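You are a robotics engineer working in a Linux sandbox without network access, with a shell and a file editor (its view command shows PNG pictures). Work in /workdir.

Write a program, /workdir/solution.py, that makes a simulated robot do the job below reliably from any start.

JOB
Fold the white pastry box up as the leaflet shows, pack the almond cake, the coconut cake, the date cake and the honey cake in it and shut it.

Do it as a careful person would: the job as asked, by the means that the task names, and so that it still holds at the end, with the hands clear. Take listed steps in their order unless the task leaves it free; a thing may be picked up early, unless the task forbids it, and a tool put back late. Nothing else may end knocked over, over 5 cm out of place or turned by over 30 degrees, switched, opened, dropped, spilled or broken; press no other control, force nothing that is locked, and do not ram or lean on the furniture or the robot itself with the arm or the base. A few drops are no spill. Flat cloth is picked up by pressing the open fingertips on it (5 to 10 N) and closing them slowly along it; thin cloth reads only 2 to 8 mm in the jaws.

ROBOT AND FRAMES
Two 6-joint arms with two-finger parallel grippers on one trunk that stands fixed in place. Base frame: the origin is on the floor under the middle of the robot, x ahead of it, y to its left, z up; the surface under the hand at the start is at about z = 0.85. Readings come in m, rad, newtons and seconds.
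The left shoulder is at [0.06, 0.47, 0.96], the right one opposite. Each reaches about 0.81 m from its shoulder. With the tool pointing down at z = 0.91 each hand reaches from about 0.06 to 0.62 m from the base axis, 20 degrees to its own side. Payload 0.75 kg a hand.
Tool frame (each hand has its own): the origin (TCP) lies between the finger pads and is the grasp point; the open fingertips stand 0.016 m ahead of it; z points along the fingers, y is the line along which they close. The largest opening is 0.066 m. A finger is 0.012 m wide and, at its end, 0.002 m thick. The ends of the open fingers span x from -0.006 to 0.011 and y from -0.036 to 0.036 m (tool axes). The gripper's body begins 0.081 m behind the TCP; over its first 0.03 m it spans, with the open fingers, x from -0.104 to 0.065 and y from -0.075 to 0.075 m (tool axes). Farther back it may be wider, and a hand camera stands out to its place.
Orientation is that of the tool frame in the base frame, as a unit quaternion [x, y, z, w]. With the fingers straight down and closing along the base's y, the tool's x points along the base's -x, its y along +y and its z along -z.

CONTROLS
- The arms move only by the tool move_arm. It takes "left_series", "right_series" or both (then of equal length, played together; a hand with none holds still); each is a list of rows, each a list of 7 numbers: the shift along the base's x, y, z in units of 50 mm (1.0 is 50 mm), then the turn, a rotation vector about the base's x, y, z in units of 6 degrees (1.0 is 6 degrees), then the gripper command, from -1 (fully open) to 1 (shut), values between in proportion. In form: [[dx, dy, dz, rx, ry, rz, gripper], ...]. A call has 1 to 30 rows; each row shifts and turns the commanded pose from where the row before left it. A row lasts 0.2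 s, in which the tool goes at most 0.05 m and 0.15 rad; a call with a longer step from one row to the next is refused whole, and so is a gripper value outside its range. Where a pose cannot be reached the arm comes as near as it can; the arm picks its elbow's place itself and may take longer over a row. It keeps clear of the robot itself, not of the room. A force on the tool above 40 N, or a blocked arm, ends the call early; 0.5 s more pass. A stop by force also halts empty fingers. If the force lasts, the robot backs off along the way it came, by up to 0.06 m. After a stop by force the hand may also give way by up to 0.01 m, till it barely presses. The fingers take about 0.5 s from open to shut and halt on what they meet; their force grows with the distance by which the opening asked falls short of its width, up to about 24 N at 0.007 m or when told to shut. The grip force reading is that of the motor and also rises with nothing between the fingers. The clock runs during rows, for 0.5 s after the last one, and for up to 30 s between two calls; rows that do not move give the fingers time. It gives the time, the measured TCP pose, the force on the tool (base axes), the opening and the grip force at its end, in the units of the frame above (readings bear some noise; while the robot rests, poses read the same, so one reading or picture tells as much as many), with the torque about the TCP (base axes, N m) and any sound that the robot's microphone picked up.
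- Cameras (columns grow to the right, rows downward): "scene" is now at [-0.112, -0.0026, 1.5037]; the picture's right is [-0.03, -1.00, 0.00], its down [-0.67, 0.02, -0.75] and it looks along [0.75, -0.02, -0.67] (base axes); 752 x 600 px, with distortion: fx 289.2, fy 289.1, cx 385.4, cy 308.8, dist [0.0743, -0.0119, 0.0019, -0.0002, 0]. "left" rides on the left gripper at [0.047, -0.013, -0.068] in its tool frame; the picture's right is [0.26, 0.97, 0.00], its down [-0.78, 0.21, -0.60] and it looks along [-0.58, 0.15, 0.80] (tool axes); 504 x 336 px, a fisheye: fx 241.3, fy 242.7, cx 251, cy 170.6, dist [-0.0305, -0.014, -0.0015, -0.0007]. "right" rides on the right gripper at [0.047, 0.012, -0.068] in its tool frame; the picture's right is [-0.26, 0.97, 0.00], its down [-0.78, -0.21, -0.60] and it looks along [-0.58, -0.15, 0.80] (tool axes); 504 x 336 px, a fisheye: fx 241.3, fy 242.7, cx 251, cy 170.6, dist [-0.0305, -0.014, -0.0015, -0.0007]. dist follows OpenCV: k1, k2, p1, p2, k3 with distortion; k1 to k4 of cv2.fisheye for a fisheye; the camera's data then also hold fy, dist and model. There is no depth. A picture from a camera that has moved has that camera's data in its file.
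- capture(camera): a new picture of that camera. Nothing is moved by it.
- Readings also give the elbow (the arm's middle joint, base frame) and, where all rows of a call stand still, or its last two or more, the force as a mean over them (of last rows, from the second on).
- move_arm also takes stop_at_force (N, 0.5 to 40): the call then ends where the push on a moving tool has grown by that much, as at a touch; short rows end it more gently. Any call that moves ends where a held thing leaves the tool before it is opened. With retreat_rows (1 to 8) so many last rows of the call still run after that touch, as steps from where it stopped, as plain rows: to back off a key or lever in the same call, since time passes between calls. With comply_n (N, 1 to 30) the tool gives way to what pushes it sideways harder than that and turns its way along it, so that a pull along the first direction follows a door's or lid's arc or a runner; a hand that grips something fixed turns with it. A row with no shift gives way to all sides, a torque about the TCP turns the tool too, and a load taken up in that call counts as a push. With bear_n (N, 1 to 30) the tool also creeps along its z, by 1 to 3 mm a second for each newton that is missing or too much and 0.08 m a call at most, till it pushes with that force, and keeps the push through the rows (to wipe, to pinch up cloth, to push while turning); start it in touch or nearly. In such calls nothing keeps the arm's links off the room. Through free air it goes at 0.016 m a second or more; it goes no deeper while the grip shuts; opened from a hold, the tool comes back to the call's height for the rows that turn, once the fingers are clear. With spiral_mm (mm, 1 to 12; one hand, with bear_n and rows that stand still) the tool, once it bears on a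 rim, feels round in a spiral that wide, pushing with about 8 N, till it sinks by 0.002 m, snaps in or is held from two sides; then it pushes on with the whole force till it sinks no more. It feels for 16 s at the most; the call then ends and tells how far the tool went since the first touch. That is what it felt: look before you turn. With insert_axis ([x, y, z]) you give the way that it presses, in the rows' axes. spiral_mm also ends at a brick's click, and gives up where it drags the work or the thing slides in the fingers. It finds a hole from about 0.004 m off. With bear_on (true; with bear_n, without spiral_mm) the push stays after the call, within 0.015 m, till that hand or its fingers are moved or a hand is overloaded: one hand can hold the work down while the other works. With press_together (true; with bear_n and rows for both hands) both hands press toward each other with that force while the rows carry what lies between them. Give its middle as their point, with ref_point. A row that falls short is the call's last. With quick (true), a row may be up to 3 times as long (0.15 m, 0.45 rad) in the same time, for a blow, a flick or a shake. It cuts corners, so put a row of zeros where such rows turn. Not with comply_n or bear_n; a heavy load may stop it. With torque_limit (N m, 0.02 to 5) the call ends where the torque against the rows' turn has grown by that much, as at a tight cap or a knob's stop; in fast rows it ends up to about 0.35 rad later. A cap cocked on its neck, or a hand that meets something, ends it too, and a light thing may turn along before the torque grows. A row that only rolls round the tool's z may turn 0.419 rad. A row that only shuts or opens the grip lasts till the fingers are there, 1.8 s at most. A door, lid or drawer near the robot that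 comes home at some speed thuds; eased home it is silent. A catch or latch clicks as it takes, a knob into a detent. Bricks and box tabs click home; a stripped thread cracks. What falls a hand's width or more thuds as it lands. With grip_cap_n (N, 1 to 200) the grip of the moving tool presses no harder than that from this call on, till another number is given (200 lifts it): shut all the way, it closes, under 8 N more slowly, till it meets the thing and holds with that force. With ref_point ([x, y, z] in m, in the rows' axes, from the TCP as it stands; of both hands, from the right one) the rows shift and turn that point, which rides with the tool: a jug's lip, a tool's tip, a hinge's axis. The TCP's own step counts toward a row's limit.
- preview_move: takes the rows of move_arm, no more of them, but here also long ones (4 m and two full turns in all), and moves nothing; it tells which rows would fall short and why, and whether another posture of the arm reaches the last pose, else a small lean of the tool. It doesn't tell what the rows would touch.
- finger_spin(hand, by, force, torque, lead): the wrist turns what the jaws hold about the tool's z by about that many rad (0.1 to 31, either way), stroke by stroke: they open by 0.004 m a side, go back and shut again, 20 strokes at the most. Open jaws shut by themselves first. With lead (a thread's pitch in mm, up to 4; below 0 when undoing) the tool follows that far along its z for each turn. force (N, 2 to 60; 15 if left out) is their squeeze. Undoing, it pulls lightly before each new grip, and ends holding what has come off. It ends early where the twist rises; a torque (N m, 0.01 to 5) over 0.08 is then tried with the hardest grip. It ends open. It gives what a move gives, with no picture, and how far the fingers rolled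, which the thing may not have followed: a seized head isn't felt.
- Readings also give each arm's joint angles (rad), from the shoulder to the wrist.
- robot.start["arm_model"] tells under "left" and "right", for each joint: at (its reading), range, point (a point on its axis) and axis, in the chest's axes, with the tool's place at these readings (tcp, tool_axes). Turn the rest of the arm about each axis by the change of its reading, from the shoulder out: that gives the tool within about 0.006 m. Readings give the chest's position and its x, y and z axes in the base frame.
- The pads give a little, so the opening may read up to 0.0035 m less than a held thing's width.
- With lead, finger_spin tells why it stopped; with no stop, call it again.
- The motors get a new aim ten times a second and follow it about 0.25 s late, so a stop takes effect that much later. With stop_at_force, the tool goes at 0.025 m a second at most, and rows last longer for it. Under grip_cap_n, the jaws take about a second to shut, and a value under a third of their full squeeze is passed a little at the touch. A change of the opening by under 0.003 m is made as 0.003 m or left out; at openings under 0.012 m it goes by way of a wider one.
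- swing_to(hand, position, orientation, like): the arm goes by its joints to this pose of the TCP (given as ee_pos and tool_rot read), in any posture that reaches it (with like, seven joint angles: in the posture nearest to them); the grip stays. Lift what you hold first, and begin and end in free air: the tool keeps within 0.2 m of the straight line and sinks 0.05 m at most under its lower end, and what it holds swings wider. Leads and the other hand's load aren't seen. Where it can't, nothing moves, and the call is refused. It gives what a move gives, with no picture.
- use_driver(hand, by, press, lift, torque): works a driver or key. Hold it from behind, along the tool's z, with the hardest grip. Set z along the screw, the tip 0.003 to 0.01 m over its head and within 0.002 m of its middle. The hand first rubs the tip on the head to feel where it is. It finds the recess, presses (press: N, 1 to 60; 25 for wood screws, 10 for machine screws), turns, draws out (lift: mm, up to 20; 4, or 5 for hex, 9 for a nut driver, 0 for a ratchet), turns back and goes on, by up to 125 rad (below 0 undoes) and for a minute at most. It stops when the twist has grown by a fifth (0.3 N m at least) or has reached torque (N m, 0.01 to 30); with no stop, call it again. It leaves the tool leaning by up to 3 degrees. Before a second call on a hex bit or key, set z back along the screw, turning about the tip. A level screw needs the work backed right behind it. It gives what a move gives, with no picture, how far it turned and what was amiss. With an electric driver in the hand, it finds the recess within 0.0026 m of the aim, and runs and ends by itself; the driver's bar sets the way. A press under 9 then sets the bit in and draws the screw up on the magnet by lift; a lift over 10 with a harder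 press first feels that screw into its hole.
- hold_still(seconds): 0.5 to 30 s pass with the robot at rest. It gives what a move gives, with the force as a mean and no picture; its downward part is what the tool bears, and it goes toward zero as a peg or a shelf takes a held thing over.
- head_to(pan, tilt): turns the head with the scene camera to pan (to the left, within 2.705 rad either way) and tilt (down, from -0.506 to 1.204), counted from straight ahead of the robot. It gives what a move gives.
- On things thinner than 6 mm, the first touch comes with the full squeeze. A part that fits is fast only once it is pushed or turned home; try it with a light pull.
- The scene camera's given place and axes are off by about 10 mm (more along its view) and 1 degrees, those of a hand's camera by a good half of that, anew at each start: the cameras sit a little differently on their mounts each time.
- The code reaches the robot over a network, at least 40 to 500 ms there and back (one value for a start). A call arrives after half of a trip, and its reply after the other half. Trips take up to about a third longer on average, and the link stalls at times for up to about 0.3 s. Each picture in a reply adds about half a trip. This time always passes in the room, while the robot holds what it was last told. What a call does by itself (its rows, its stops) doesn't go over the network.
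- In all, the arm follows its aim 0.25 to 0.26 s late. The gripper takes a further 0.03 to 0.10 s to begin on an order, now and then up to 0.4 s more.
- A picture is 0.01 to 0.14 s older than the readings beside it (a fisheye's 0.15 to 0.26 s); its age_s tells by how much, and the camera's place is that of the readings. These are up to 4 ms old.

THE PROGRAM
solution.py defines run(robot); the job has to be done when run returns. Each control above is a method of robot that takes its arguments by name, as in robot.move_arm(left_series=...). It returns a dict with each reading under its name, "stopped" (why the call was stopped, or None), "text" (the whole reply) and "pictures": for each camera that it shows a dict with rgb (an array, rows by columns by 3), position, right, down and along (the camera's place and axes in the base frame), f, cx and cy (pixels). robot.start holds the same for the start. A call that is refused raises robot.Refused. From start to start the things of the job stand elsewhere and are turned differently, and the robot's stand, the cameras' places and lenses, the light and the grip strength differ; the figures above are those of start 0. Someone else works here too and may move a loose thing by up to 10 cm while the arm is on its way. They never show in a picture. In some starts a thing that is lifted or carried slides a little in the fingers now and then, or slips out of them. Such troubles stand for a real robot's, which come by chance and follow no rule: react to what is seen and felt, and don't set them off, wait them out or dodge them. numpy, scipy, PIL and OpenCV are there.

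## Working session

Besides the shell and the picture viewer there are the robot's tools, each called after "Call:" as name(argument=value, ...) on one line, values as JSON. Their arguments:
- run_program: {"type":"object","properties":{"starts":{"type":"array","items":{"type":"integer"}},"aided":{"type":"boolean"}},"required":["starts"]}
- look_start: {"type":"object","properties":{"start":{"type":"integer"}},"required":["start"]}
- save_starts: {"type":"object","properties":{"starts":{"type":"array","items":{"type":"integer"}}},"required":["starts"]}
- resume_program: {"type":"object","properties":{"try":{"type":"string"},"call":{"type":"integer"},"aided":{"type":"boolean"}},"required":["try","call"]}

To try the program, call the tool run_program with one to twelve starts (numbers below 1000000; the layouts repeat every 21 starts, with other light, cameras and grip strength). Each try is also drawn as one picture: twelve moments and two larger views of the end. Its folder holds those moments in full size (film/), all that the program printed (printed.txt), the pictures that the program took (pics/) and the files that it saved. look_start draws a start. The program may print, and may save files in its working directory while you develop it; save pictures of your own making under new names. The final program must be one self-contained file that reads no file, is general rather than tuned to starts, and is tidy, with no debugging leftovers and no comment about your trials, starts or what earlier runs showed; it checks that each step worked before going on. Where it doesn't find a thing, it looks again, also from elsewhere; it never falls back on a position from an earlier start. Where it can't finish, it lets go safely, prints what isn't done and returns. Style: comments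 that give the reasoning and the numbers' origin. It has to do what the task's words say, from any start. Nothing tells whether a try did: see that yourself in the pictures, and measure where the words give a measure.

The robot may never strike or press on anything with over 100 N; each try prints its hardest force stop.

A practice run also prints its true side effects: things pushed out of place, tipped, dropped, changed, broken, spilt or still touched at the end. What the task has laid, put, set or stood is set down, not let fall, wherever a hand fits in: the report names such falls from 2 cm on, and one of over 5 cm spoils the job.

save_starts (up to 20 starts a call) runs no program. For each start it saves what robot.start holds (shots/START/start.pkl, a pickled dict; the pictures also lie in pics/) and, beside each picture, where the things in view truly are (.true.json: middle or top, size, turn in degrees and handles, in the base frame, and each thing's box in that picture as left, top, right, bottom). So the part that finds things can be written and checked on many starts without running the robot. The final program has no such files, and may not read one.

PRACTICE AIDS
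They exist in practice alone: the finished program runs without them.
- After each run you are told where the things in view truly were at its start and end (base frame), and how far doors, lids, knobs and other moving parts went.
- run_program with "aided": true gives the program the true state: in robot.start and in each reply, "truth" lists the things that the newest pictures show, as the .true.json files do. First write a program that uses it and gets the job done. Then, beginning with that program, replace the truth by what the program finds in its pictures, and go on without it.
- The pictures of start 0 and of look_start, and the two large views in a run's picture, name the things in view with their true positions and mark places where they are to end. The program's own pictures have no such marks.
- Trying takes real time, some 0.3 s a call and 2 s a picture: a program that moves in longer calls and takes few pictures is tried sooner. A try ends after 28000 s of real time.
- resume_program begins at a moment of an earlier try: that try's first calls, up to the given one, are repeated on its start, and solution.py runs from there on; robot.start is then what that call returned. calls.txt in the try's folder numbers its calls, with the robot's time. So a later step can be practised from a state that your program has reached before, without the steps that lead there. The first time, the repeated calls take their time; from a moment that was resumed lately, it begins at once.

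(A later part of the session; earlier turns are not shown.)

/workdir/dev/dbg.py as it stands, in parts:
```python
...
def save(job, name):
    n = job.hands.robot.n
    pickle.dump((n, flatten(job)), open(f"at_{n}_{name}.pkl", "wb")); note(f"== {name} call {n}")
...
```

Call:
run_program(starts=[107,109,110,111,112,114])

```text
start 107: the program ran to its end; ended at 657 s after 270 calls; force stops 0; side effects: none; picture: runs/086_start107/film.png
truly, at the start (base frame, m): white pastry box middle [0.351, 0.103, 0.851], turned -96.0 degrees; almond cake middle [0.447, -0.295, 0.864], turned 31.0 degrees; white pastry box inside top [0.353, 0.103, 0.853], turned -96.0 degrees; coconut cake middle [0.467, -0.214, 0.864], turned -59.0 degrees; date cake middle [0.365, -0.275, 0.863], turned -59.0 degrees; honey cake middle [0.386, -0.193, 0.863], turned 31.0 degrees; white pastry box front wall middle [0.253, 0.114, 0.851], turned to -0.0 degrees (shut 90.0, open 0.0); cake salver middle [0.416, -0.244, 0.853], turned -14.0 degrees; white pastry box wall top middle [0.227, 0.117, 0.851], turned to -0.0 degrees (shut 90.0, open 0.0); white pastry box right front ear middle [0.238, 0.006, 0.851], turned to -0.0 degrees (shut 90.0, open 0.0); white pastry box right side middle [0.34, -0.005, 0.851], turned to 0.0 degrees (shut 90.0, open 0.0); white pastry box inner wall middle [0.202, 0.12, 0.851], turned to -0.0 degrees (shut 90.0, open 0.0); white pastry box left front ear middle [0.262, 0.223, 0.851], turned to -0.0 degrees (shut 90.0, open 0.0); white pastry box left side middle [0.363, 0.212, 0.851], turned to 0.0 degrees (shut 90.0, open 0.0); white pastry box back wall middle [0.45, 0.093, 0.851], turned to -0.0 degrees (shut 90.0, open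 0.0); white pastry box right back ear middle [0.438, -0.016, 0.851], turned to 0.0 degrees (shut 90.0, open 0.0)
truly, at the end (base frame, m): white pastry box middle [0.321, 0.036, 0.851], turned -92.0 degrees; white pastry box inside top [0.323, 0.036, 0.853], turned -92.0 degrees; white pastry box wall top middle [0.248, 0.039, 0.897], turned to 88.0 degrees (shut 90.0, open 0.0); white pastry box lid flap middle [0.256, 0.038, 0.878], turned to 86.8 degrees (shut 90.0, open 0.0); white pastry box front wall middle [0.244, 0.039, 0.874], turned to 89.3 degrees (shut 90.0, open 0.0); white pastry box inner wall middle [0.251, 0.039, 0.875], turned to 91.1 degrees (shut 90.0, open 0.0); white pastry box lid middle [0.328, 0.035, 0.897], turned to 92.7 degrees (shut 90.0, open 0.0); cake salver middle [0.408, -0.246, 0.853], turned -14.0 degrees; white pastry box left side middle [0.325, 0.122, 0.874], turned to 89.4 degrees (shut 90.0, open 0.0); white pastry box right lid wing middle [0.322, -0.044, 0.88], turned to 98.5 degrees (shut 90.0, open 0.0); white pastry box right side middle [0.317, -0.051, 0.874], turned to 90.4 degrees (shut 90.0, open 0.0); white pastry box back wall middle [0.399, 0.032, 0.874], turned to 87.2 degrees (shut 90.0, open 0.0); orange half middle [0.595, -0.375, 0.868], turned 83.0 degrees; orange half middle [0.593, -0.459, 0.868], turned 85.0 degrees; orange middle [0.551, -0.551, 0.886]; orange half middle [0.68, -0.375, 0.868], turned 88.0 degrees
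truly, parts that move: white pastry box front wall turns from 90 (shut) to 0 (open) degrees: -0 at the start, -0 to 90.6 on the way, 89.3 at the end; white pastry box wall top turns from 90 (shut) to 0 (open) degrees: -0 at the start, -0 to 89.7 on the way, 88 at the end; white pastry box right front ear turns from 90 (shut) to 0 (open) degrees: -0 at the start, -78.8 to 172 on the way, 89.6 at the end; white pastry box right side turns from 90 (shut) to 0 (open) degrees: 0 at the start, -0.1 to 161.3 on the way, 90.4 at the end; white pastry box inner wall turns from 90 (shut) to 0 (open) degrees: -0 at the start, -0 to 130.6 on the way, 91.1 at the end; white pastry box left front ear turns from 90 (shut) to 0 (open) degrees: -0 at the start, -78.9 to 172 on the way, 89.6 at the end; white pastry box left side turns from 90 (shut) to 0 (open) degrees: 0 at the start, 0 to 161.1 on the way, 89.4 at the end; white pastry box back wall turns from 90 (shut) to 0 (open) degrees: -0 at the start, -2.2 to 90.6 on the way, 87.2 at the end
The box is folded, packed and shut.

start 109: the program ran to its end; ended at 582 s after 265 calls; force stops 0; side effects: none; picture: runs/086_start109/film.png
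truly, at the start (base frame, m): white pastry box middle [0.396, 0.298, 0.851], turned -87.0 degrees; almond cake middle [0.548, 0.016, 0.864], turned 140.0 degrees; white pastry box inside top [0.398, 0.299, 0.853], turned -87.0 degrees; coconut cake middle [0.464, 0.008, 0.864], turned 50.0 degrees; date cake middle [0.555, -0.068, 0.863], turned 50.0 degrees; honey cake middle [0.472, -0.075, 0.863], turned 140.0 degrees; white pastry box left side middle [0.39, 0.407, 0.851], turned to 0.0 degrees (shut 90.0, open 0.0); white pastry box left back ear middle [0.489, 0.412, 0.851], turned to 0.0 degrees (shut 90.0, open 0.0); white pastry box back wall middle [0.495, 0.304, 0.851], turned to -0.0 degrees (shut 90.0, open 0.0); white pastry box front wall middle [0.297, 0.293, 0.851], turned to -0.0 degrees (shut 90.0, open 0.0); white pastry box left front ear middle [0.289, 0.402, 0.851], turned to -0.0 degrees (shut 90.0, open 0.0); white pastry box wall top middle [0.271, 0.292, 0.851], turned to -0.0 degrees (shut 90.0, open 0.0); white pastry box right side middle [0.402, 0.189, 0.851], turned to 0.0 degrees (shut 90.0, open 0.0); white pastry box inner wall middle [0.246, 0.29, 0.851], turned to 0.0 degrees (shut 90.0, open 0.0); white pastry box right back ear middle [0.5, 0.195, 0.851], turned to 0.0 degrees (shut 90.0, open 0.0); white pastry box left lid wing middle [0.587, 0.408, 0.851], turned to 0.0 degrees (shut 90.0, open 0.0)
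truly, at the end (base frame, m): white pastry box middle [0.32, 0.104, 0.851], turned -92.0 degrees; white pastry box wall top middle [0.246, 0.107, 0.897], turned to 87.5 degrees (shut 90.0, open 0.0); white pastry box lid flap middle [0.255, 0.106, 0.877], turned to 86.2 degrees (shut 90.0, open 0.0); white pastry box front wall middle [0.243, 0.107, 0.874], turned to 89.3 degrees (shut 90.0, open 0.0); white pastry box lid middle [0.327, 0.104, 0.896], turned to 93.3 degrees (shut 90.0, open 0.0); white pastry box left side middle [0.323, 0.191, 0.874], turned to 89.3 degrees (shut 90.0, open 0.0); cake salver middle [0.501, -0.035, 0.853], turned 91.0 degrees; white pastry box right lid wing middle [0.322, 0.025, 0.879], turned to 98.3 degrees (shut 90.0, open 0.0); white pastry box right side middle [0.317, 0.017, 0.874], turned to 89.3 degrees (shut 90.0, open 0.0); white pastry box back wall middle [0.397, 0.102, 0.874], turned to 87.3 degrees (shut 90.0, open 0.0); orange half middle [0.595, -0.225, 0.868], turned 83.0 degrees; orange half middle [0.593, -0.309, 0.868], turned 85.0 degrees; orange half middle [0.68, -0.225, 0.868], turned 88.0 degrees; orange middle [0.551, -0.401, 0.886]; orange half middle [0.678, -0.31, 0.868], turned 82.0 degrees
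truly, parts that move: white pastry box left side turns from 90 (shut) to 0 (open) degrees: 0 at the start, 0 to 161.1 on the way, 89.3 at the end; white pastry box left back ear turns from 90 (shut) to 0 (open) degrees: 0 at the start, -78.9 to 172 on the way, 90.7 at the end; white pastry box back wall turns from 90 (shut) to 0 (open) degrees: -0 at the start, -2.2 to 90.6 on the way, 87.3 at the end; white pastry box front wall turns from 90 (shut) to 0 (open) degrees: -0 at the start, -0 to 90.6 on the way, 89.3 at the end; white pastry box left front ear turns from 90 (shut) to 0 (open) degrees: -0 at the start, -78.9 to 172 on the way, 89.6 at the end; white pastry box wall top turns from 90 (shut) to 0 (open) degrees: -0 at the start, -0 to 89.7 on the way, 87.5 at the end; white pastry box right side turns from 90 (shut) to 0 (open) degrees: 0 at the start, 0 to 161.1 on the way, 89.3 at the end; white pastry box inner wall turns from 90 (shut) to 0 (open) degrees: 0 at the start, 0 to 138 on the way, 91.6 at the end
The box is folded, packed and shut.

start 110: the program ran to its end; ended at 551 s after 248 calls; force stops 0; side effects: none; picture: runs/086_start110/film.png
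truly, at the start (base frame, m): white pastry box middle [0.388, 0.184, 0.851], turned -86.0 degrees; almond cake middle [0.419, -0.177, 0.864], turned 136.0 degrees; white pastry box inside top [0.39, 0.185, 0.853], turned -86.0 degrees; coconut cake middle [0.335, -0.179, 0.864], turned 46.0 degrees; date cake middle [0.42, -0.261, 0.863], turned 46.0 degrees; honey cake middle [0.336, -0.263, 0.863], turned 136.0 degrees; white pastry box right front ear middle [0.294, 0.069, 0.851], turned to -0.0 degrees (shut 90.0, open 0.0); white pastry box right side middle [0.396, 0.076, 0.851], turned to 0.0 degrees (shut 90.0, open 0.0); white pastry box front wall middle [0.289, 0.178, 0.851], turned to -0.0 degrees (shut 90.0, open 0.0); white pastry box wall top middle [0.264, 0.176, 0.851], turned to -0.0 degrees (shut 90.0, open 0.0); white pastry box inner wall middle [0.238, 0.174, 0.851], turned to -0.0 degrees (shut 90.0, open 0.0); cake salver middle [0.377, -0.22, 0.853], turned 91.0 degrees; white pastry box right back ear middle [0.494, 0.083, 0.851], turned to 0.0 degrees (shut 90.0, open 0.0); white pastry box left front ear middle [0.279, 0.286, 0.851], turned to -0.0 degrees (shut 90.0, open 0.0); white pastry box back wall middle [0.487, 0.191, 0.851], turned to -0.0 degrees (shut 90.0, open 0.0); white pastry box left side middle [0.381, 0.293, 0.851], turned to 0.0 degrees (shut 90.0, open 0.0)
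truly, at the end (base frame, m): white pastry box inside top [0.314, 0.059, 0.853], turned -90.0 degrees; white pastry box wall top middle [0.239, 0.059, 0.897], turned to 86.6 degrees (shut 90.0, open 0.0); white pastry box front wall middle [0.236, 0.059, 0.874], turned to 89.4 degrees (shut 90.0, open 0.0); white pastry box inner wall middle [0.243, 0.059, 0.875], turned to 92.5 degrees (shut 90.0, open 0.0); white pastry box lid flap middle [0.247, 0.059, 0.874], turned to 85.2 degrees (shut 90.0, open 0.0); white pastry box lid middle [0.319, 0.059, 0.894], turned to 94.5 degrees (shut 90.0, open 0.0); white pastry box left side middle [0.313, 0.145, 0.874], turned to 90.1 degrees (shut 90.0, open 0.0); white pastry box right lid wing middle [0.317, -0.021, 0.877], turned to 97.8 degrees (shut 90.0, open 0.0); white pastry box right side middle [0.312, -0.027, 0.874], turned to 90.4 degrees (shut 90.0, open 0.0); cake salver middle [0.378, -0.219, 0.853], turned 91.0 degrees; white pastry box back wall middle [0.39, 0.059, 0.874], turned to 87.4 degrees (shut 90.0, open 0.0); orange half middle [0.595, -0.325, 0.868], turned 83.0 degrees; orange half middle [0.68, -0.325, 0.868], turned 88.0 degrees; orange half middle [0.593, -0.409, 0.868], turned 85.0 degrees; orange half middle [0.678, -0.41, 0.868], turned 82.0 degrees; orange middle [0.551, -0.501, 0.886]
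truly, parts that move: white pastry box right front ear turns from 90 (shut) to 0 (open) degrees: -0 at the start, -78.8 to 172 on the way, 89.6 at the end; white pastry box right side turns from 90 (shut) to 0 (open) degrees: 0 at the start, 0 to 161 on the way, 90.4 at the end; white pastry box front wall turns from 90 (shut) to 0 (open) degrees: -0 at the start, -0 to 90.6 on the way, 89.4 at the end; white pastry box wall top turns from 90 (shut) to 0 (open) degrees: -0 at the start, -0 to 88.4 on the way, 86.6 at the end; white pastry box inner wall turns from 90 (shut) to 0 (open) degrees: -0 at the start, -0 to 131.2 on the way, 92.5 at the end; white pastry box right back ear turns from 90 (shut) to 0 (open) degrees: 0 at the start, -78.9 to 172 on the way, 89.4 at the end; white pastry box left front ear turns from 90 (shut) to 0 (open) degrees: -0 at the start, -78.8 to 172 on the way, 89.6 at the end; white pastry box back wall turns from 90 (shut) to 0 (open) degrees: -0 at the start, -2.5 to 90.6 on the way, 87.4 at the end
The box is folded, packed and shut.

start 111: the program ran to its end; ended at 225 s after 105 calls; force stops 0; side effects: date cake broken; cake salver was pushed out of place; picture: runs/086_start111/film.png
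truly, at the start (base frame, m): white pastry box middle [0.364, 0.218, 0.851], turned -98.0 degrees; almond cake middle [0.342, -0.038, 0.864], turned -154.0 degrees; white pastry box inside top [0.366, 0.218, 0.853], turned -98.0 degrees; coconut cake middle [0.314, -0.117, 0.864], turned 116.0 degrees; date cake middle [0.421, -0.065, 0.863], turned 116.0 degrees; honey cake middle [0.394, -0.145, 0.863], turned -154.0 degrees; white pastry box right front ear middle [0.247, 0.125, 0.851], turned to -0.0 degrees (shut 90.0, open 0.0); white pastry box right side middle [0.348, 0.11, 0.851], turned to 0.0 degrees (shut 90.0, open 0.0); white pastry box front wall middle [0.266, 0.232, 0.851], turned to -0.0 degrees (shut 90.0, open 0.0); white pastry box wall top middle [0.24, 0.236, 0.851], turned to -0.0 degrees (shut 90.0, open 0.0); cake salver middle [0.368, -0.091, 0.853], turned 161.0 degrees; white pastry box inner wall middle [0.215, 0.24, 0.851], turned to -0.0 degrees (shut 90.0, open 0.0); white pastry box right back ear middle [0.445, 0.095, 0.851], turned to 0.0 degrees (shut 90.0, open 0.0); white pastry box back wall middle [0.462, 0.203, 0.851], turned to -0.0 degrees (shut 90.0, open 0.0); white pastry box left front ear middle [0.279, 0.341, 0.851], turned to 0.0 degrees (shut 90.0, open 0.0); white pastry box left side middle [0.38, 0.326, 0.851], turned to 0.0 degrees (shut 90.0, open 0.0)
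truly, at the end (base frame, m): white pastry box middle [0.374, 0.076, 0.851], turned -90.0 degrees; almond cake middle [0.257, -0.026, 0.867], turned -81.0 degrees; white pastry box inside top [0.376, 0.076, 0.853], turned -90.0 degrees; coconut cake middle [0.323, -0.07, 0.867], turned -168.0 degrees; date cake middle [0.335, 0.088, 0.864], turned 165.0 degrees; honey cake middle [0.307, 0.063, 0.867], turned -109.0 degrees; white pastry box left side middle [0.375, 0.163, 0.874], turned to 89.1 degrees (shut 90.0, open 0.0); cake salver middle [0.305, -0.011, 0.856], turned -121.0 degrees; white pastry box right front ear middle [0.272, -0.032, 0.851], turned to -0.0 degrees (shut 90.0, open 0.0); white pastry box left back ear middle [0.467, 0.179, 0.874], turned to -40.7 degrees (shut 90.0, open 0.0); white pastry box left front ear middle [0.28, 0.182, 0.874], turned to -40.6 degrees (shut 90.0, open 0.0); white pastry box back wall middle [0.473, 0.075, 0.852], turned to 0.5 degrees (shut 90.0, open 0.0); white pastry box right side middle [0.373, -0.033, 0.851], turned to 0.0 degrees (shut 90.0, open 0.0); white pastry box front wall middle [0.275, 0.077, 0.852], turned to 0.0 degrees (shut 90.0, open 0.0); white pastry box wall top middle [0.249, 0.077, 0.852], turned to -0.0 degrees (shut 90.0, open 0.0); white pastry box inner wall middle [0.223, 0.077, 0.851], turned to -0.0 degrees (shut 90.0, open 0.0)
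truly, parts that move: white pastry box right front ear turns from 90 (shut) to 0 (open) degrees: -0 at the start, -0 to 0.2 on the way, -0 at the end; white pastry box right side turns from 90 (shut) to 0 (open) degrees: 0 at the start, -0.1 to 0.4 on the way, 0 at the end; white pastry box front wall turns from 90 (shut) to 0 (open) degrees: -0 at the start, -0 to 0.1 on the way, 0 at the end; white pastry box wall top turns from 90 (shut) to 0 (open) degrees: -0 at the start, -0 to -0 on the way, -0 at the end; white pastry box inner wall turns from 90 (shut) to 0 (open) degrees: -0 at the start, -0 to -0 on the way, -0 at the end; white pastry box right back ear turns from 90 (shut) to 0 (open) degrees: 0 at the start, 0 to 0.8 on the way, 0.8 at the end; white pastry box back wall turns from 90 (shut) to 0 (open) degrees: -0 at the start, -0 to 0.5 on the way, 0.5 at the end; white pastry box left front ear turns from 90 (shut) to 0 (open) degrees: 0 at the start, -78.9 to 0.2 on the way, -40.6 at the end
Stopped: the right side does not stand. Not done: fold the tray; fold the lid; pack the cakes; shut the box; slide the salver back; take the hands away.

start 112: the program ran to its end; ended at 624 s after 272 calls; force stops 0; side effects: none; picture: runs/086_start112/film.png
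truly, at the start (base frame, m): white pastry box middle [0.426, 0.175, 0.851], turned -82.0 degrees; almond cake middle [0.552, -0.214, 0.864], turned 43.0 degrees; white pastry box inside top [0.428, 0.176, 0.853], turned -82.0 degrees; coconut cake middle [0.554, -0.13, 0.864], turned -47.0 degrees; date cake middle [0.468, -0.211, 0.863], turned -47.0 degrees; honey cake middle [0.47, -0.127, 0.863], turned 43.0 degrees; white pastry box right front ear middle [0.342, 0.052, 0.851], turned to -0.0 degrees (shut 90.0, open 0.0); white pastry box inner wall middle [0.277, 0.153, 0.851], turned to 0.0 degrees (shut 90.0, open 0.0); white pastry box wall top middle [0.303, 0.157, 0.851], turned to 0.0 degrees (shut 90.0, open 0.0); white pastry box front wall middle [0.328, 0.161, 0.851], turned to -0.0 degrees (shut 90.0, open 0.0); white pastry box right side middle [0.443, 0.067, 0.851], turned to 0.0 degrees (shut 90.0, open 0.0); cake salver middle [0.511, -0.171, 0.853], turned -2.0 degrees; white pastry box left front ear middle [0.31, 0.268, 0.851], turned to -0.0 degrees (shut 90.0, open 0.0); white pastry box left side middle [0.41, 0.283, 0.851], turned to 0.0 degrees (shut 90.0, open 0.0); white pastry box right back ear middle [0.54, 0.082, 0.851], turned to 0.0 degrees (shut 90.0, open 0.0); white pastry box back wall middle [0.525, 0.19, 0.851], turned to -0.0 degrees (shut 90.0, open 0.0)
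truly, at the end (base frame, m): white pastry box middle [0.323, 0.103, 0.851], turned -90.0 degrees; white pastry box inside top [0.324, 0.103, 0.853], turned -90.0 degrees; white pastry box wall top middle [0.249, 0.103, 0.897], turned to 88.1 degrees (shut 90.0, open 0.0); white pastry box front wall middle [0.246, 0.102, 0.874], turned to 89.3 degrees (shut 90.0, open 0.0); white pastry box lid flap middle [0.257, 0.103, 0.874], turned to 85.4 degrees (shut 90.0, open 0.0); white pastry box lid middle [0.33, 0.103, 0.894], turned to 94.2 degrees (shut 90.0, open 0.0); white pastry box left side middle [0.322, 0.19, 0.874], turned to 90.0 degrees (shut 90.0, open 0.0); cake salver middle [0.523, -0.158, 0.853], turned 1.0 degrees; white pastry box right lid wing middle [0.328, 0.024, 0.877], turned to 98.5 degrees (shut 90.0, open 0.0); white pastry box right side middle [0.323, 0.016, 0.874], turned to 89.5 degrees (shut 90.0, open 0.0); white pastry box back wall middle [0.4, 0.104, 0.874], turned to 87.4 degrees (shut 90.0, open 0.0); orange half middle [0.595, -0.325, 0.868], turned 83.0 degrees; white pastry box right back ear middle [0.396, 0.042, 0.874], turned to 90.1 degrees (shut 90.0, open 0.0); orange half middle [0.593, -0.409, 0.868], turned 85.0 degrees; orange half middle [0.68, -0.325, 0.868], turned 88.0 degrees; orange half middle [0.678, -0.41, 0.868], turned 82.0 degrees
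truly, parts that move: white pastry box right front ear turns from 90 (shut) to 0 (open) degrees: -0 at the start, -75.5 to 172 on the way, 89.6 at the end; white pastry box inner wall turns from 90 (shut) to 0 (open) degrees: 0 at the start, 0 to 132.3 on the way, 91 at the end; white pastry box wall top turns from 90 (shut) to 0 (open) degrees: 0 at the start, 0 to 89.9 on the way, 88.1 at the end; white pastry box front wall turns from 90 (shut) to 0 (open) degrees: -0 at the start, -0 to 90.6 on the way, 89.3 at the end; white pastry box right side turns from 90 (shut) to 0 (open) degrees: 0 at the start, 0 to 160 on the way, 89.5 at the end; white pastry box left front ear turns from 90 (shut) to 0 (open) degrees: -0 at the start, -78.9 to 172 on the way, 89.6 at the end; white pastry box left side turns from 90 (shut) to 0 (open) degrees: 0 at the start, 0 to 161.6 on the way, 90 at the end; white pastry box right back ear turns from 90 (shut) to 0 (open) degrees: 0 at the start, -75.5 to 172 on the way, 90.1 at the end
The box is folded, packed and shut.

start 114: the program ran to its end; ended at 492 s after 254 calls; force stops 0; side effects: none; picture: runs/086_start114/film.png
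truly, at the start (base frame, m): white pastry box middle [0.368, 0.147, 0.851], turned 35.0 degrees; almond cake middle [0.365, -0.104, 0.864], turned -172.0 degrees; white pastry box inside top [0.368, 0.149, 0.853], turned 35.0 degrees; coconut cake middle [0.315, -0.172, 0.864], turned 98.0 degrees; date cake middle [0.433, -0.154, 0.863], turned 98.0 degrees; honey cake middle [0.383, -0.222, 0.863], turned -172.0 degrees; white pastry box left side middle [0.279, 0.085, 0.851], turned to 0.0 degrees (shut 90.0, open 0.0); white pastry box left back ear middle [0.223, 0.165, 0.851], turned to 0.0 degrees (shut 90.0, open 0.0); white pastry box left front ear middle [0.338, 0.001, 0.851], turned to -0.0 degrees (shut 90.0, open 0.0); white pastry box back wall middle [0.311, 0.229, 0.851], turned to -0.0 degrees (shut 90.0, open 0.0); cake salver middle [0.374, -0.163, 0.853], turned 143.0 degrees; white pastry box front wall middle [0.426, 0.066, 0.851], turned to -0.0 degrees (shut 90.0, open 0.0); white pastry box wall top middle [0.44, 0.045, 0.851], turned to 0.0 degrees (shut 90.0, open 0.0); white pastry box left lid wing middle [0.175, 0.251, 0.851], turned to 0.0 degrees (shut 90.0, open 0.0); white pastry box inner wall middle [0.455, 0.024, 0.851], turned to 0.0 degrees (shut 90.0, open 0.0); white pastry box lid middle [0.257, 0.305, 0.851], turned to -0.0 degrees (shut 90.0, open 0.0)
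truly, at the end (base frame, m): white pastry box middle [0.327, 0.112, 0.851], turned -91.0 degrees; white pastry box inside top [0.328, 0.112, 0.853], turned -91.0 degrees; white pastry box wall top middle [0.253, 0.113, 0.897], turned to 88.3 degrees (shut 90.0, open 0.0); white pastry box lid flap middle [0.261, 0.113, 0.88], turned to 87.1 degrees (shut 90.0, open 0.0); white pastry box front wall middle [0.25, 0.113, 0.874], turned to 89.3 degrees (shut 90.0, open 0.0); white pastry box inner wall middle [0.257, 0.113, 0.875], turned to 90.8 degrees (shut 90.0, open 0.0); white pastry box lid middle [0.334, 0.112, 0.897], turned to 92.4 degrees (shut 90.0, open 0.0); white pastry box left side middle [0.328, 0.198, 0.874], turned to 90.2 degrees (shut 90.0, open 0.0); white pastry box right lid wing middle [0.329, 0.032, 0.88], turned to 97.9 degrees (shut 90.0, open 0.0); white pastry box right side middle [0.325, 0.025, 0.874], turned to 89.2 degrees (shut 90.0, open 0.0); cake salver middle [0.371, -0.167, 0.853], turned 145.0 degrees; white pastry box back wall middle [0.404, 0.11, 0.874], turned to 87.2 degrees (shut 90.0, open 0.0); orange half middle [0.595, -0.325, 0.868], turned 83.0 degrees; orange half middle [0.68, -0.325, 0.868], turned 88.0 degrees; orange half middle [0.593, -0.409, 0.868], turned 85.0 degrees
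truly, parts that move: white pastry box left side turns from 90 (shut) to 0 (open) degrees: 0 at the start, 0 to 161.1 on the way, 90.2 at the end; white pastry box left back ear turns from 90 (shut) to 0 (open) degrees: 0 at the start, -78.9 to 172 on the way, 89.4 at the end; white pastry box left front ear turns from 90 (shut) to 0 (open) degrees: -0 at the start, -78.9 to 172 on the way, 89.6 at the end; white pastry box back wall turns from 90 (shut) to 0 (open) degrees: -0 at the start, -2.3 to 90.5 on the way, 87.2 at the end; white pastry box front wall turns from 90 (shut) to 0 (open) degrees: -0 at the start, -0 to 90.6 on the way, 89.3 at the end; white pastry box wall top turns from 90 (shut) to 0 (open) degrees: 0 at the start, 0 to 89.9 on the way, 88.3 at the end; white pastry box left lid wing turns from 90 (shut) to 0 (open) degrees: 0 at the start, 0 to 172 on the way, 90.1 at the end; white pastry box inner wall turns from 90 (shut) to 0 (open) degrees: 0 at the start, -0.1 to 132.9 on the way, 90.8 at the end
The box is folded, packed and shut.
```

```bash
cd /workdir && cat runs/086_start111/printed.txt | head -40; ls runs/086_start111/ runs/086_start111/film; ls runs/086_start111/pics | grep png | head -80 | tr '\n' ' '; ls dev
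```

```text
Stopped: the right side does not stand. Not done: fold the tray; fold the lid; pack the cakes; shut the box; slide the salver back; take the hands away.
runs/086_start111/:
calls.txt
film
film.png
pics
printed.txt
solution.py

runs/086_start111/film:
00_0s.png
01_20s.png
02_33s.png
03_55s.png
04_71s.png
05_90s.png
06_104s.png
07_124s.png
08_139s.png
09_168s.png
10_188s.png
11_225s.png
000_left.png 000_right.png 000_scene.png 002_left.png 003_right.png 006_right.png 012_right.png 016_left.png 019_left.png 033_left.png 037_right.png 051_right.png 063_right.png 075_right.png 087_right.png 098_right.png 109_right.png 120_right.png 131_right.png cam.py
ck.py
clear.py
dbg.py
dry.sh
ends.py
ends2.py
errfit.py
fake.py
gripstats.py
kinds.pkl
kinds.py
kinds2.pkl
kinds2.py
leaf.py
lib.py
mk.sh
o.sh
old
p1_geom.py
p2_box.py
p3_belief.py
p4_motion.py
p5_find.py
p6_bench.py
p7_tray.py
p8_lid.py
p9_job.py
packlog.sh
pics.py
planv.py
s.sh
stops.py
sum.py
sv.py
t1.py
t10.py
t11.py
t2.py
t3.py
t4.py
t5.py
t6.py
t7.py
t8.py
t9.py
t_f.py
t_l.py
t_m.py
t_m2.py
t_o.py
t_r.py
t_w.py
tips.py
w1.py
w10.py
w2.py
w3.py
w4.py
w5.py
w6.py
w7.py
w8.py
w9.py
x1.py
x2.py
```

View /workdir/runs/086_start111/film.png

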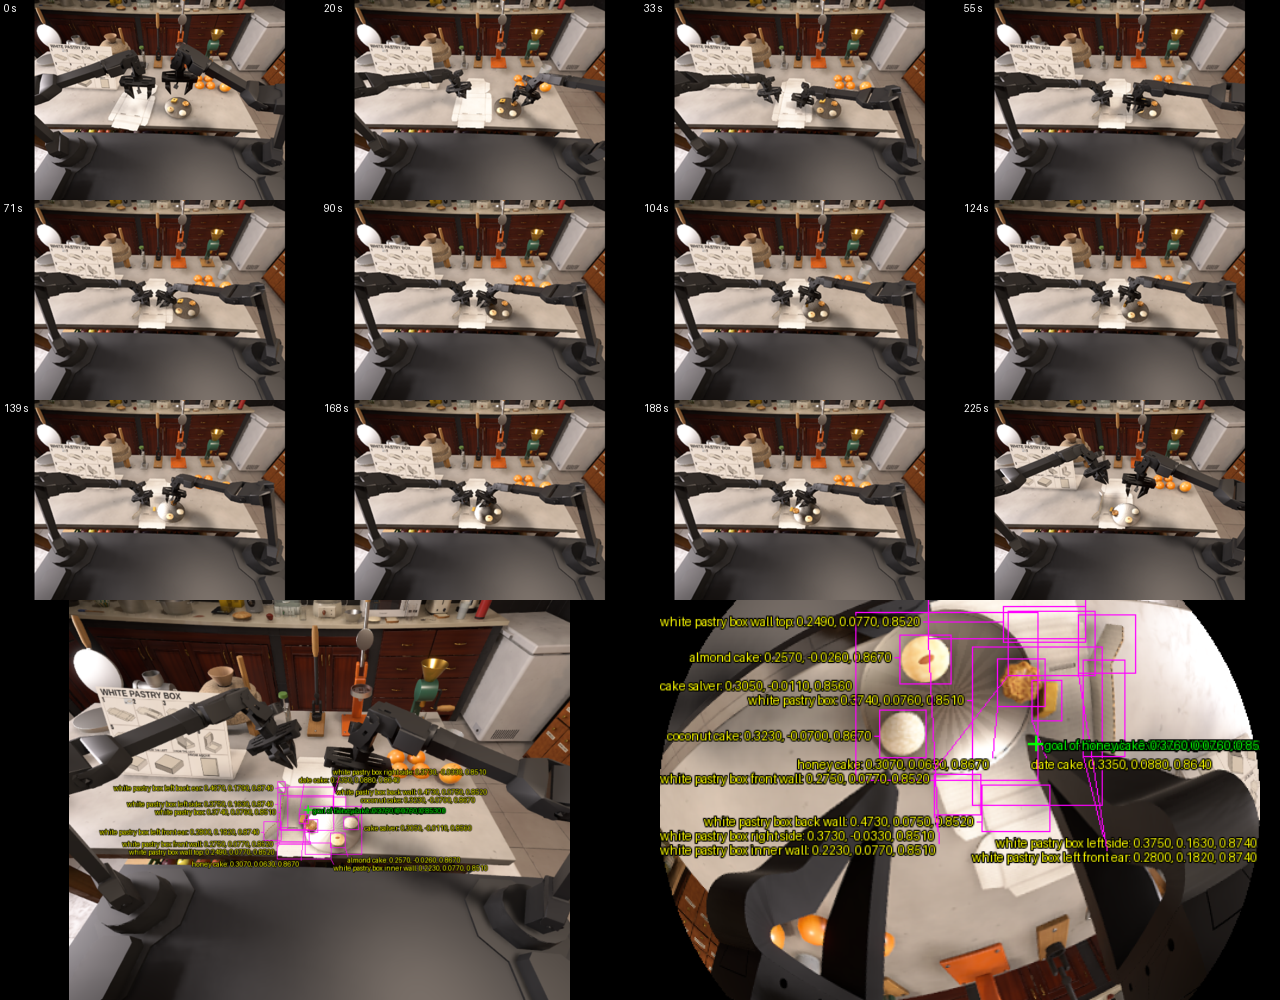

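```bash
cd /workdir && cat dev/p6_bench.py; sed -n 1,45p runs/086_start111/calls.txt | cut -c1-170
```

```text
# ---------------------------------------------------------------- looking, holding and placing

L, R = HANDS
OTHER = {L: R, R: L}
SIDE = {L: -1, R: 1}    # the sign of u on each hand's side of the box
SQUARE = -90 * DEG      # the box's yaw with its lid away from the robot
SALVER_SEEN = 0.35      # a whole rim scores 0.5 to 0.9, other things 0.2


def tilted(u, v):
    """The direction of fingers that point down, and by so many degrees toward +u and +v."""
    return unit([np.tan(u * DEG), np.tan(v * DEG), -1])


def ramp(x, xs, ys):
    return float(np.interp(x, xs, ys))


def cos_sin(degrees):
    return np.cos(degrees * DEG), np.sin(degrees * DEG)


def up(T, height):
    return pose(p=height * Z) @ T


def lying(x, y, yaw=SQUARE):
    return pose(turn(yaw * Z), (x, y, TABLE))


class Bench:
    """The two hands at the table: where things are, and how they are held and shifted."""

    def __init__(self, robot):
        self.hands = Hands(robot)
        self.belief = self.hands.belief
        self.slid = np.zeros(2)    # how far the salver has been slid from its place

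    def at(self, tip, z, y=-X):
        """A hand's pose from box axes. Closing along -u, its camera looks toward the lid."""
        return self.belief.box() @ hand_at(tip, z, y)

    def along(self, vector):
        return self.belief.box()[:3, :3] @ np.array(vector, float)

    def shifted(self, T, vector):
        return pose(p=self.along(vector)) @ T

    def degrees(self, flap):
        return self.belief.angle(flap) / DEG

    def panels(self, **degrees):
        angles = self.belief.angles()
        for flap, value in degrees.items():
            angles[FLAPS.index(flap)] = value * DEG
        return panel_poses(angles)

    def risen(self, h, height):
        """The hand's pose straight above where it is, with the fingertips at least this high."""
        T = self.hands.aim(h)
        return up(T, max(0.0, TABLE + height - apply(T, TIP)[2]))

    def aside(self, h, gap=0.0):
        """The way to a place beside the box, out of the other hand's way."""
        return [self.risen(h, 0.075), Step(self.at((SIDE[h] * 0.15, -0.03, 0.09), tilted(-SIDE[h] * 22, 0)), gap)]

    # -------- looking

    def find(self, spread, photo=None):
        """Search the head camera's picture for the box, within so many degrees of its last yaw."""
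        belief, photo = self.belief, photo or self.hands.photo("scene")
        x, y, yaw = belief.x[belief.BOX]
        yaws = yaw + np.arange(-spread, spread, 4) * DEG
        _, *found = find_box(photo, belief.camera("scene", photo.pic), belief.angles(), np.array([x, y]), yaws)
        # The head camera's own error goes into what it finds, so the doubt is left wide.
        belief.assume(belief.BOX, found, [0.02, 0.02, 4 * DEG])
        return belief.see("scene", photo) >= SEEN

    def look(self, h, *guesses):
        """Measure the box from where the hand is. Gives the picture and its camera."""
        hands, belief, guesses = self.hands, self.belief, guesses or ({},)
        photo = hands.photo(h)
        if h not in belief.mount:
            belief.mount[h] = fit_mount(photo, belief.given_mount[h], hands.opening(h), belief.rng)
        relative, gap = inverse(belief.box()) @ hands.aim(h), hands.arm[h].gap
        for _ in range(2):
            if belief.see(h, photo, guesses) >= SEEN:
                return photo, belief.camera(h, photo.pic)
            belief.doubt(0.012, 5, 4)
        # Someone may have moved it: search with the head's camera, and look again from higher up.
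        belief.assume_angles(guesses[0])
        found = self.find(50)
        hands.go(h, up(hands.aim(h), 0.04), Step(up(hands.aim(h), 0.05), OPEN), rest=2, free=True)
        photo = hands.photo(h)
        if belief.see(h, photo, guesses) < SEEN and not found:
            raise Trouble("the box is not to be seen where it should be")
        camera, T = belief.camera(h, photo.pic), belief.box() @ relative
        hands.go(h, Step(up(T, 0.05), gap), T, rest=2, free=True)
        return photo, camera

    def survey(self):
        """Find the blank, the table's edge and the salver, and choose the place to work at."""
        hands, belief = self.hands, self.belief
        photo = Photo(hands.robot.start["pictures"]["scene"])
        belief.x[belief.BOX] = 0.4, 0.1, 0.0
        for y in (0.25, 0.33):
            if self.find(180, photo):
                break
            # The hands hide it: draw them apart and toward the robot.
            hands.move({h: [lying(0, 0) @ hand_at((SIDE[h] * y, 0.22, 0.17), -Z, -X)] for h in HANDS}, rest=2, free=True)
            photo = hands.photo("scene")
        else:
            raise Trouble("the flat box is not to be seen")
        x, y, _ = belief.x[belief.BOX]
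        over = lying(x - 0.04, y)
        hands.move({L: [over @ hand_at((-0.01, 0, 0.11), -Z, -X)],
                    R: [over @ hand_at((max(0.22, y), -0.03, 0.12), tilted(-25, 0), -X)]}, rest=2, free=True)
        for h in HANDS:
            self.look(h)
        camera = belief.camera("scene", photo.pic)
        _, edge, slope = find_table_edge(photo, camera)
        _, self.salver = find_salver(photo, camera)
        self.see_salver()
        # Both hands reach well between y = 0.03 and 0.1; the leaflet stands 0.5 m left of the salver.
        self.y = np.clip(self.salver[1] + 0.27, 0.03, 0.1)
        self.edge = edge + slope * self.y

    # -------- the salver

    def view_table(self, place, height=0.15):
        """The right hand's picture of a place from above, between its open fingers, and its camera."""
        T = lying(*place) @ hand_at((0.2 * height, -0.35 * height, height), tilted(-12, 0), -X)
        self.hands.go(R, self.risen(R, 0.07), Step(T, OPEN), rest=2, free=True)
        photo = self.hands.photo(R)
        return photo, self.belief.camera(R, photo.pic)

    def see_salver(self):
        """Measure the salver with the right hand's camera, or else search with the head's."""
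        hands = self.hands
        for height in (0.15, 0.19, 0.17, 0.21):
            score, place = find_salver(*self.view_table(self.salver, height), self.salver, (0.22, 0.22))
            if score < SALVER_SEEN:
                hands.go(R, lying(0.3, -0.35) @ hand_at((0, 0, 0.2), -Z, -X))
                photo = hands.photo("scene")
                score, place = find_salver(photo, self.belief.camera("scene", photo.pic))
                self.salver = place if score > SALVER_SEEN else self.salver
                continue
            near, self.salver = np.linalg.norm(place - self.salver) < 0.04, place
            if near:
                return place
        raise Trouble("the salver is not to be seen")

    def slide_salver(self, goal):
        """Slide the salver with one fingertip on its bare middle."""
        hands = self.hands
        for _ in range(4):
            way = goal - self.salver
            if np.linalg.norm(way) < 0.015:
                return
            T = lying(*self.salver) @ hand_at((0, 0, 0.004), tilted(-12, 8), -X)
            end = pose(p=np.r_[way + 0.012 * unit(way), 0]) @ T    # the soft arm trails by that
            hands.go(R, Step(up(T, 0.07), 0.0), up(T, 0.035), up(T, 0.008), Step(T, push=-11 * Z), Step(T, push=-11 * Z))
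            hands.go(R, Step(end, push=-11 * Z), stride=0.018, rest=1)
            here = pose(p=hands.stray(R) * (1, 1, 0)) @ end
            hands.go(R, Step(here, push=-6 * Z), here, up(here, 0.04))
            start, self.salver = self.salver, apply(here, TIP)[:2]
            self.slid = self.slid + self.see_salver() - start
        raise Trouble("the salver does not slide")

    def make_room(self):
        """Slide the salver the least way that clears the flat blank and the hand at the right wing.
        It stays on the near part of the table, which is bare."""
        def room(places):
            wing = np.array([self.lid_x() + 0.207, self.y - 0.21])
            return np.minimum(self.y - 0.243 - places[..., 1], np.linalg.norm(places - wing, axis=-1) - 0.11)

        if room(self.salver) < 0:
            places = np.mgrid[self.edge + 0.12:max(0.42, self.edge + 0.15):0.005, -0.35:0:0.005].reshape(2, -1).T
            places = places[room(places) > 0.018]
            self.slide_salver(places[np.linalg.norm(places - self.salver, axis=1).argmin()])

    def lid_x(self):
        """With the box's floor here, the lid is within reach and the floor's middle on the table."""
        return max(0.28, self.edge + 0.045)

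    def packing_x(self):
        """With the box's floor here, it stands wholly on the table and its raised lid is within reach."""
        return float(np.clip(0.35, self.edge + 0.092, self.edge + 0.11))

    # -------- holding and shifting the box

    def hold(self, h, tip, z, force, y=-X, brace=(0, 0, 0), meanwhile=None):
        """Pin the box to the table with shut fingers, till that hand is given another goal."""
        hands, T = self.hands, self.at(tip, z, y)
        way = [Step(up(T, 0.062), 0.0), up(T, 0.014), up(T, 0.002), Step(T, push=-force / 2 * Z), Step(T, push=-force * Z)]
        hands.move({h: way, **({OTHER[h]: meanwhile} if meanwhile else {})})
        # The joints' friction takes a part of the lead: make up for what the reading lacks.
        force += np.clip(1.3 * (force - hands.force(h)[2]), -5, 12)
        hands.holding[h] = Step(T, 0.0, self.along(brace) - force * Z)

    def drag_blank(self, x, y):
        """Bring the flat blank here, square, under pressing fingertips: two hands turn it."""
        hands, belief = self.hands, self.belief
        for _ in range(10):
            *now, yaw = belief.x[belief.BOX]
            spin = wrap(SQUARE - yaw)
            goal = np.array([x, y])
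            while min(np.linalg.norm(apply(lying(*goal, a), MARK_PLACE)[:, :2] - self.salver, axis=1).min()
                      for a in yaw + np.linspace(0, spin, 12)) < SALVER_R + 0.008:
                goal[1] += 0.005    # keep off the salver in all of the turn that is still to come
            way = goal - now
            if np.linalg.norm(way) < 0.018 and abs(spin) < 6 * DEG:
                return
            # The blank follows by about two thirds, as the soft arms trail and the pads creep.
            way = 1.45 * way / max(1, np.linalg.norm(way) / 0.12)
            both = abs(spin) >= 6 * DEG and now[1] < 0.175
            spin = np.clip(1.4 * spin + 4 * DEG * np.sign(spin), -50 * DEG, 50 * DEG) * both
            spots = {h: SIDE[h] * 0.105 for h in HANDS} if both else {L: -0.02}

            def press(h, t, height, force=0):
                spot = apply(lying(*(now + t * way), SQUARE + (t - 0.5) * spin), (spots[h], 0, CARD + height))
                return Step(lying(*spot[:2]) @ hand_at((0, 0, CARD + height), tilted(-SIDE[h] * 18, 8), -X), 0.0, -force * Z)

            goals = {h: [press(h, 0, 0.03)] for h in spots}
            if not both:
                goals[R] = [self.risen(R, 0.07), lying(0.33, min(now[1] + way[1], now[1], 0.15) - 0.24)
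                            @ hand_at((0, 0, 0.09), tilted(-22, 0), -X)]
            hands.move(goals, free=True)
            hands.move({h: [press(h, 0, 0.007), press(h, 0, 0, 10), press(h, 0, 0, 10),
                            *[press(h, t, 0, 10) for t in np.linspace(1 / 8, 1, 8)], press(h, 1, 0, 10),
                            press(h, 0.85, 0, 2), press(h, 0.85, 0.03), press(h, 0.7, 0.085)] for h in spots}, rest=2)
            belief.x[belief.BOX] += np.r_[way, spin] / 1.45
            belief.doubt(0.004 + 0.12 * np.linalg.norm(way), 2 + 0.15 * abs(spin) / DEG, 0)
            self.look(L)
        raise Trouble("the flat box does not slide to the place for work")

    def wall_grip(self, lean=8, h=L):
        return self.at((SIDE[h] * HALF_U, -0.015, 0.026), tilted(0, lean))

    def take_wall(self, lean=8, h=L):
        """Pinch the side wall that is nearer to this hand."""
        hands = self.hands
        for _ in range(3):
            hands.move({h: [self.risen(h, 0.075), Step(up(self.wall_grip(lean, h), 0.055), 0.035)],
                        OTHER[h]: self.aside(OTHER[h])}, rest=2, free=True)
            self.look(h)
            grip = self.wall_grip(lean, h)
            hands.go(h, grip, grip, Step(grip, 0.0), rest=2)
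            if 0.001 < hands.opening(h) < 0.005:
                return
            hands.go(h, Step(grip, 0.035), grip)
            self.belief.doubt(0.01, 4, 3)
        raise Trouble("the box's side is not to be gripped")

    def leave_wall(self, h=L):
        grip = self.wall_grip(h=h)
        self.hands.go(h, Step(grip, 0.035), grip, up(grip, 0.06), rest=2)

    def carry_wall(self, x, y, lean=8):
        """With the wall in the left hand, slide the box here."""
        start = self.wall_grip(lean)
        self.belief.x[self.belief.BOX] = x, y, SQUARE
        self.hands.go(L, up(start, 0.003), up(self.wall_grip(lean), 0.003), self.wall_grip(lean), stride=0.03)
        self.belief.doubt(0.004, 2, 2)

    def place(self, x, y, within=0.012):
        """Bring the box with its sides up here, square."""
        for slack in (1, 1.4, 1.8, 2.2, 2.6):
            *now, yaw = self.belief.x[self.belief.BOX]
            if np.linalg.norm(np.subtract(now, (x, y))) < slack * within and abs(wrap(yaw - SQUARE)) < slack * 5 * DEG:
                return
            self.take_wall()
            self.carry_wall(x, y)
            self.leave_wall()
            self.look(L)
        raise Trouble("the box does not come to the place for work")

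    def pad(self, crease, outward, sign, lean=0):
        """Poses for one finger's pad against a flap that hinges at `crease` and lies toward `outward`.

        The pad is `radius` from the crease, on the outside of the flap at `angle`; the fingers point
        `tilt` toward the box and `lean` along the crease. `sign` picks the finger."""
        crease = np.array([*crease, CARD / 2])

        def pad(radius, angle, tilt, gap=0.04, lift=0.0, out=0.0, over=0.0, down=0.0):
            """`out` and `over` push along the flap and across it, `down` on the table (N)."""
            (ca, sa), (ct, st), (cl, sl) = cos_sin(angle), cos_sin(tilt), cos_sin(lean)
            radial, across, low = outward * ca + Z * sa, Z * ca - outward * sa, outward * ct - Z * st
            tip = crease + radius * radial - ramp(angle, (0, 60), (0.001, 0.002)) * across + (lift + 0.0048 * abs(sl)) * Z
            z = (-outward * st - Z * ct) * cl + np.cross(Z, outward) * sl
            return Step(self.at(tip - low * gap / 2, z, sign * low), gap, self.along(out * radial + over * across - down * Z))
        return pad
1 3.6 s move_arm
2 3.7 s capture
3 4.4 s capture
4 7.2 s move_arm
5 7.3 s capture
6 9.4 s move_arm
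7 11.3 s move_arm
8 12.7 s move_arm
9 14.5 s move_arm
10 14.6 s capture
11 16.1 s move_arm
12 20.4 s move_arm
13 20.5 s capture
14 22.3 s move_arm
15 24.3 s move_arm
16 24.4 s capture
17 25.3 s move_arm
18 27.8 s move_arm
19 30.3 s move_arm
20 32.4 s move_arm
21 33.4 s move_arm
22 35.4 s move_arm
23 37.8 s move_arm
24 43.5 s move_arm
25 44.9 s move_arm
26 46.9 s move_arm
27 47.0 s capture
28 49.1 s move_arm
29 51.7 s move_arm
30 51.8 s capture
31 52.8 s move_arm
32 55.3 s move_arm
33 57.7 s move_arm
34 59.4 s move_arm
35 60.4 s move_arm
36 62.4 s move_arm
37 65.0 s move_arm
38 70.7 s move_arm
39 72.3 s move_arm
40 74.3 s move_arm
41 74.4 s capture
42 77.5 s move_arm
43 79.1 s move_arm
44 80.1 s move_arm
45 82.2 s move_arm
```

```bash
cd /workdir && python3 - <<'E'
from PIL import Image
import glob
fs=sorted(glob.glob('runs/086_start111/film/*.png'))[:6]
ims=[Image.open(f).convert('RGB') for f in fs]
print(ims[0].size)
W,H=ims[0].size
box=(int(W*0.22),int(H*0.3),int(W*0.8),int(H*0.72))
cs=[i.crop(box).resize((560,325)) for i in ims]
o=Image.new('RGB',(1120,975))
for k,c in enumerate(cs): o.paste(c,((k%2)*560,(k//2)*325))
o.save('v/a.png')
E
```

```text
(640, 400)
```

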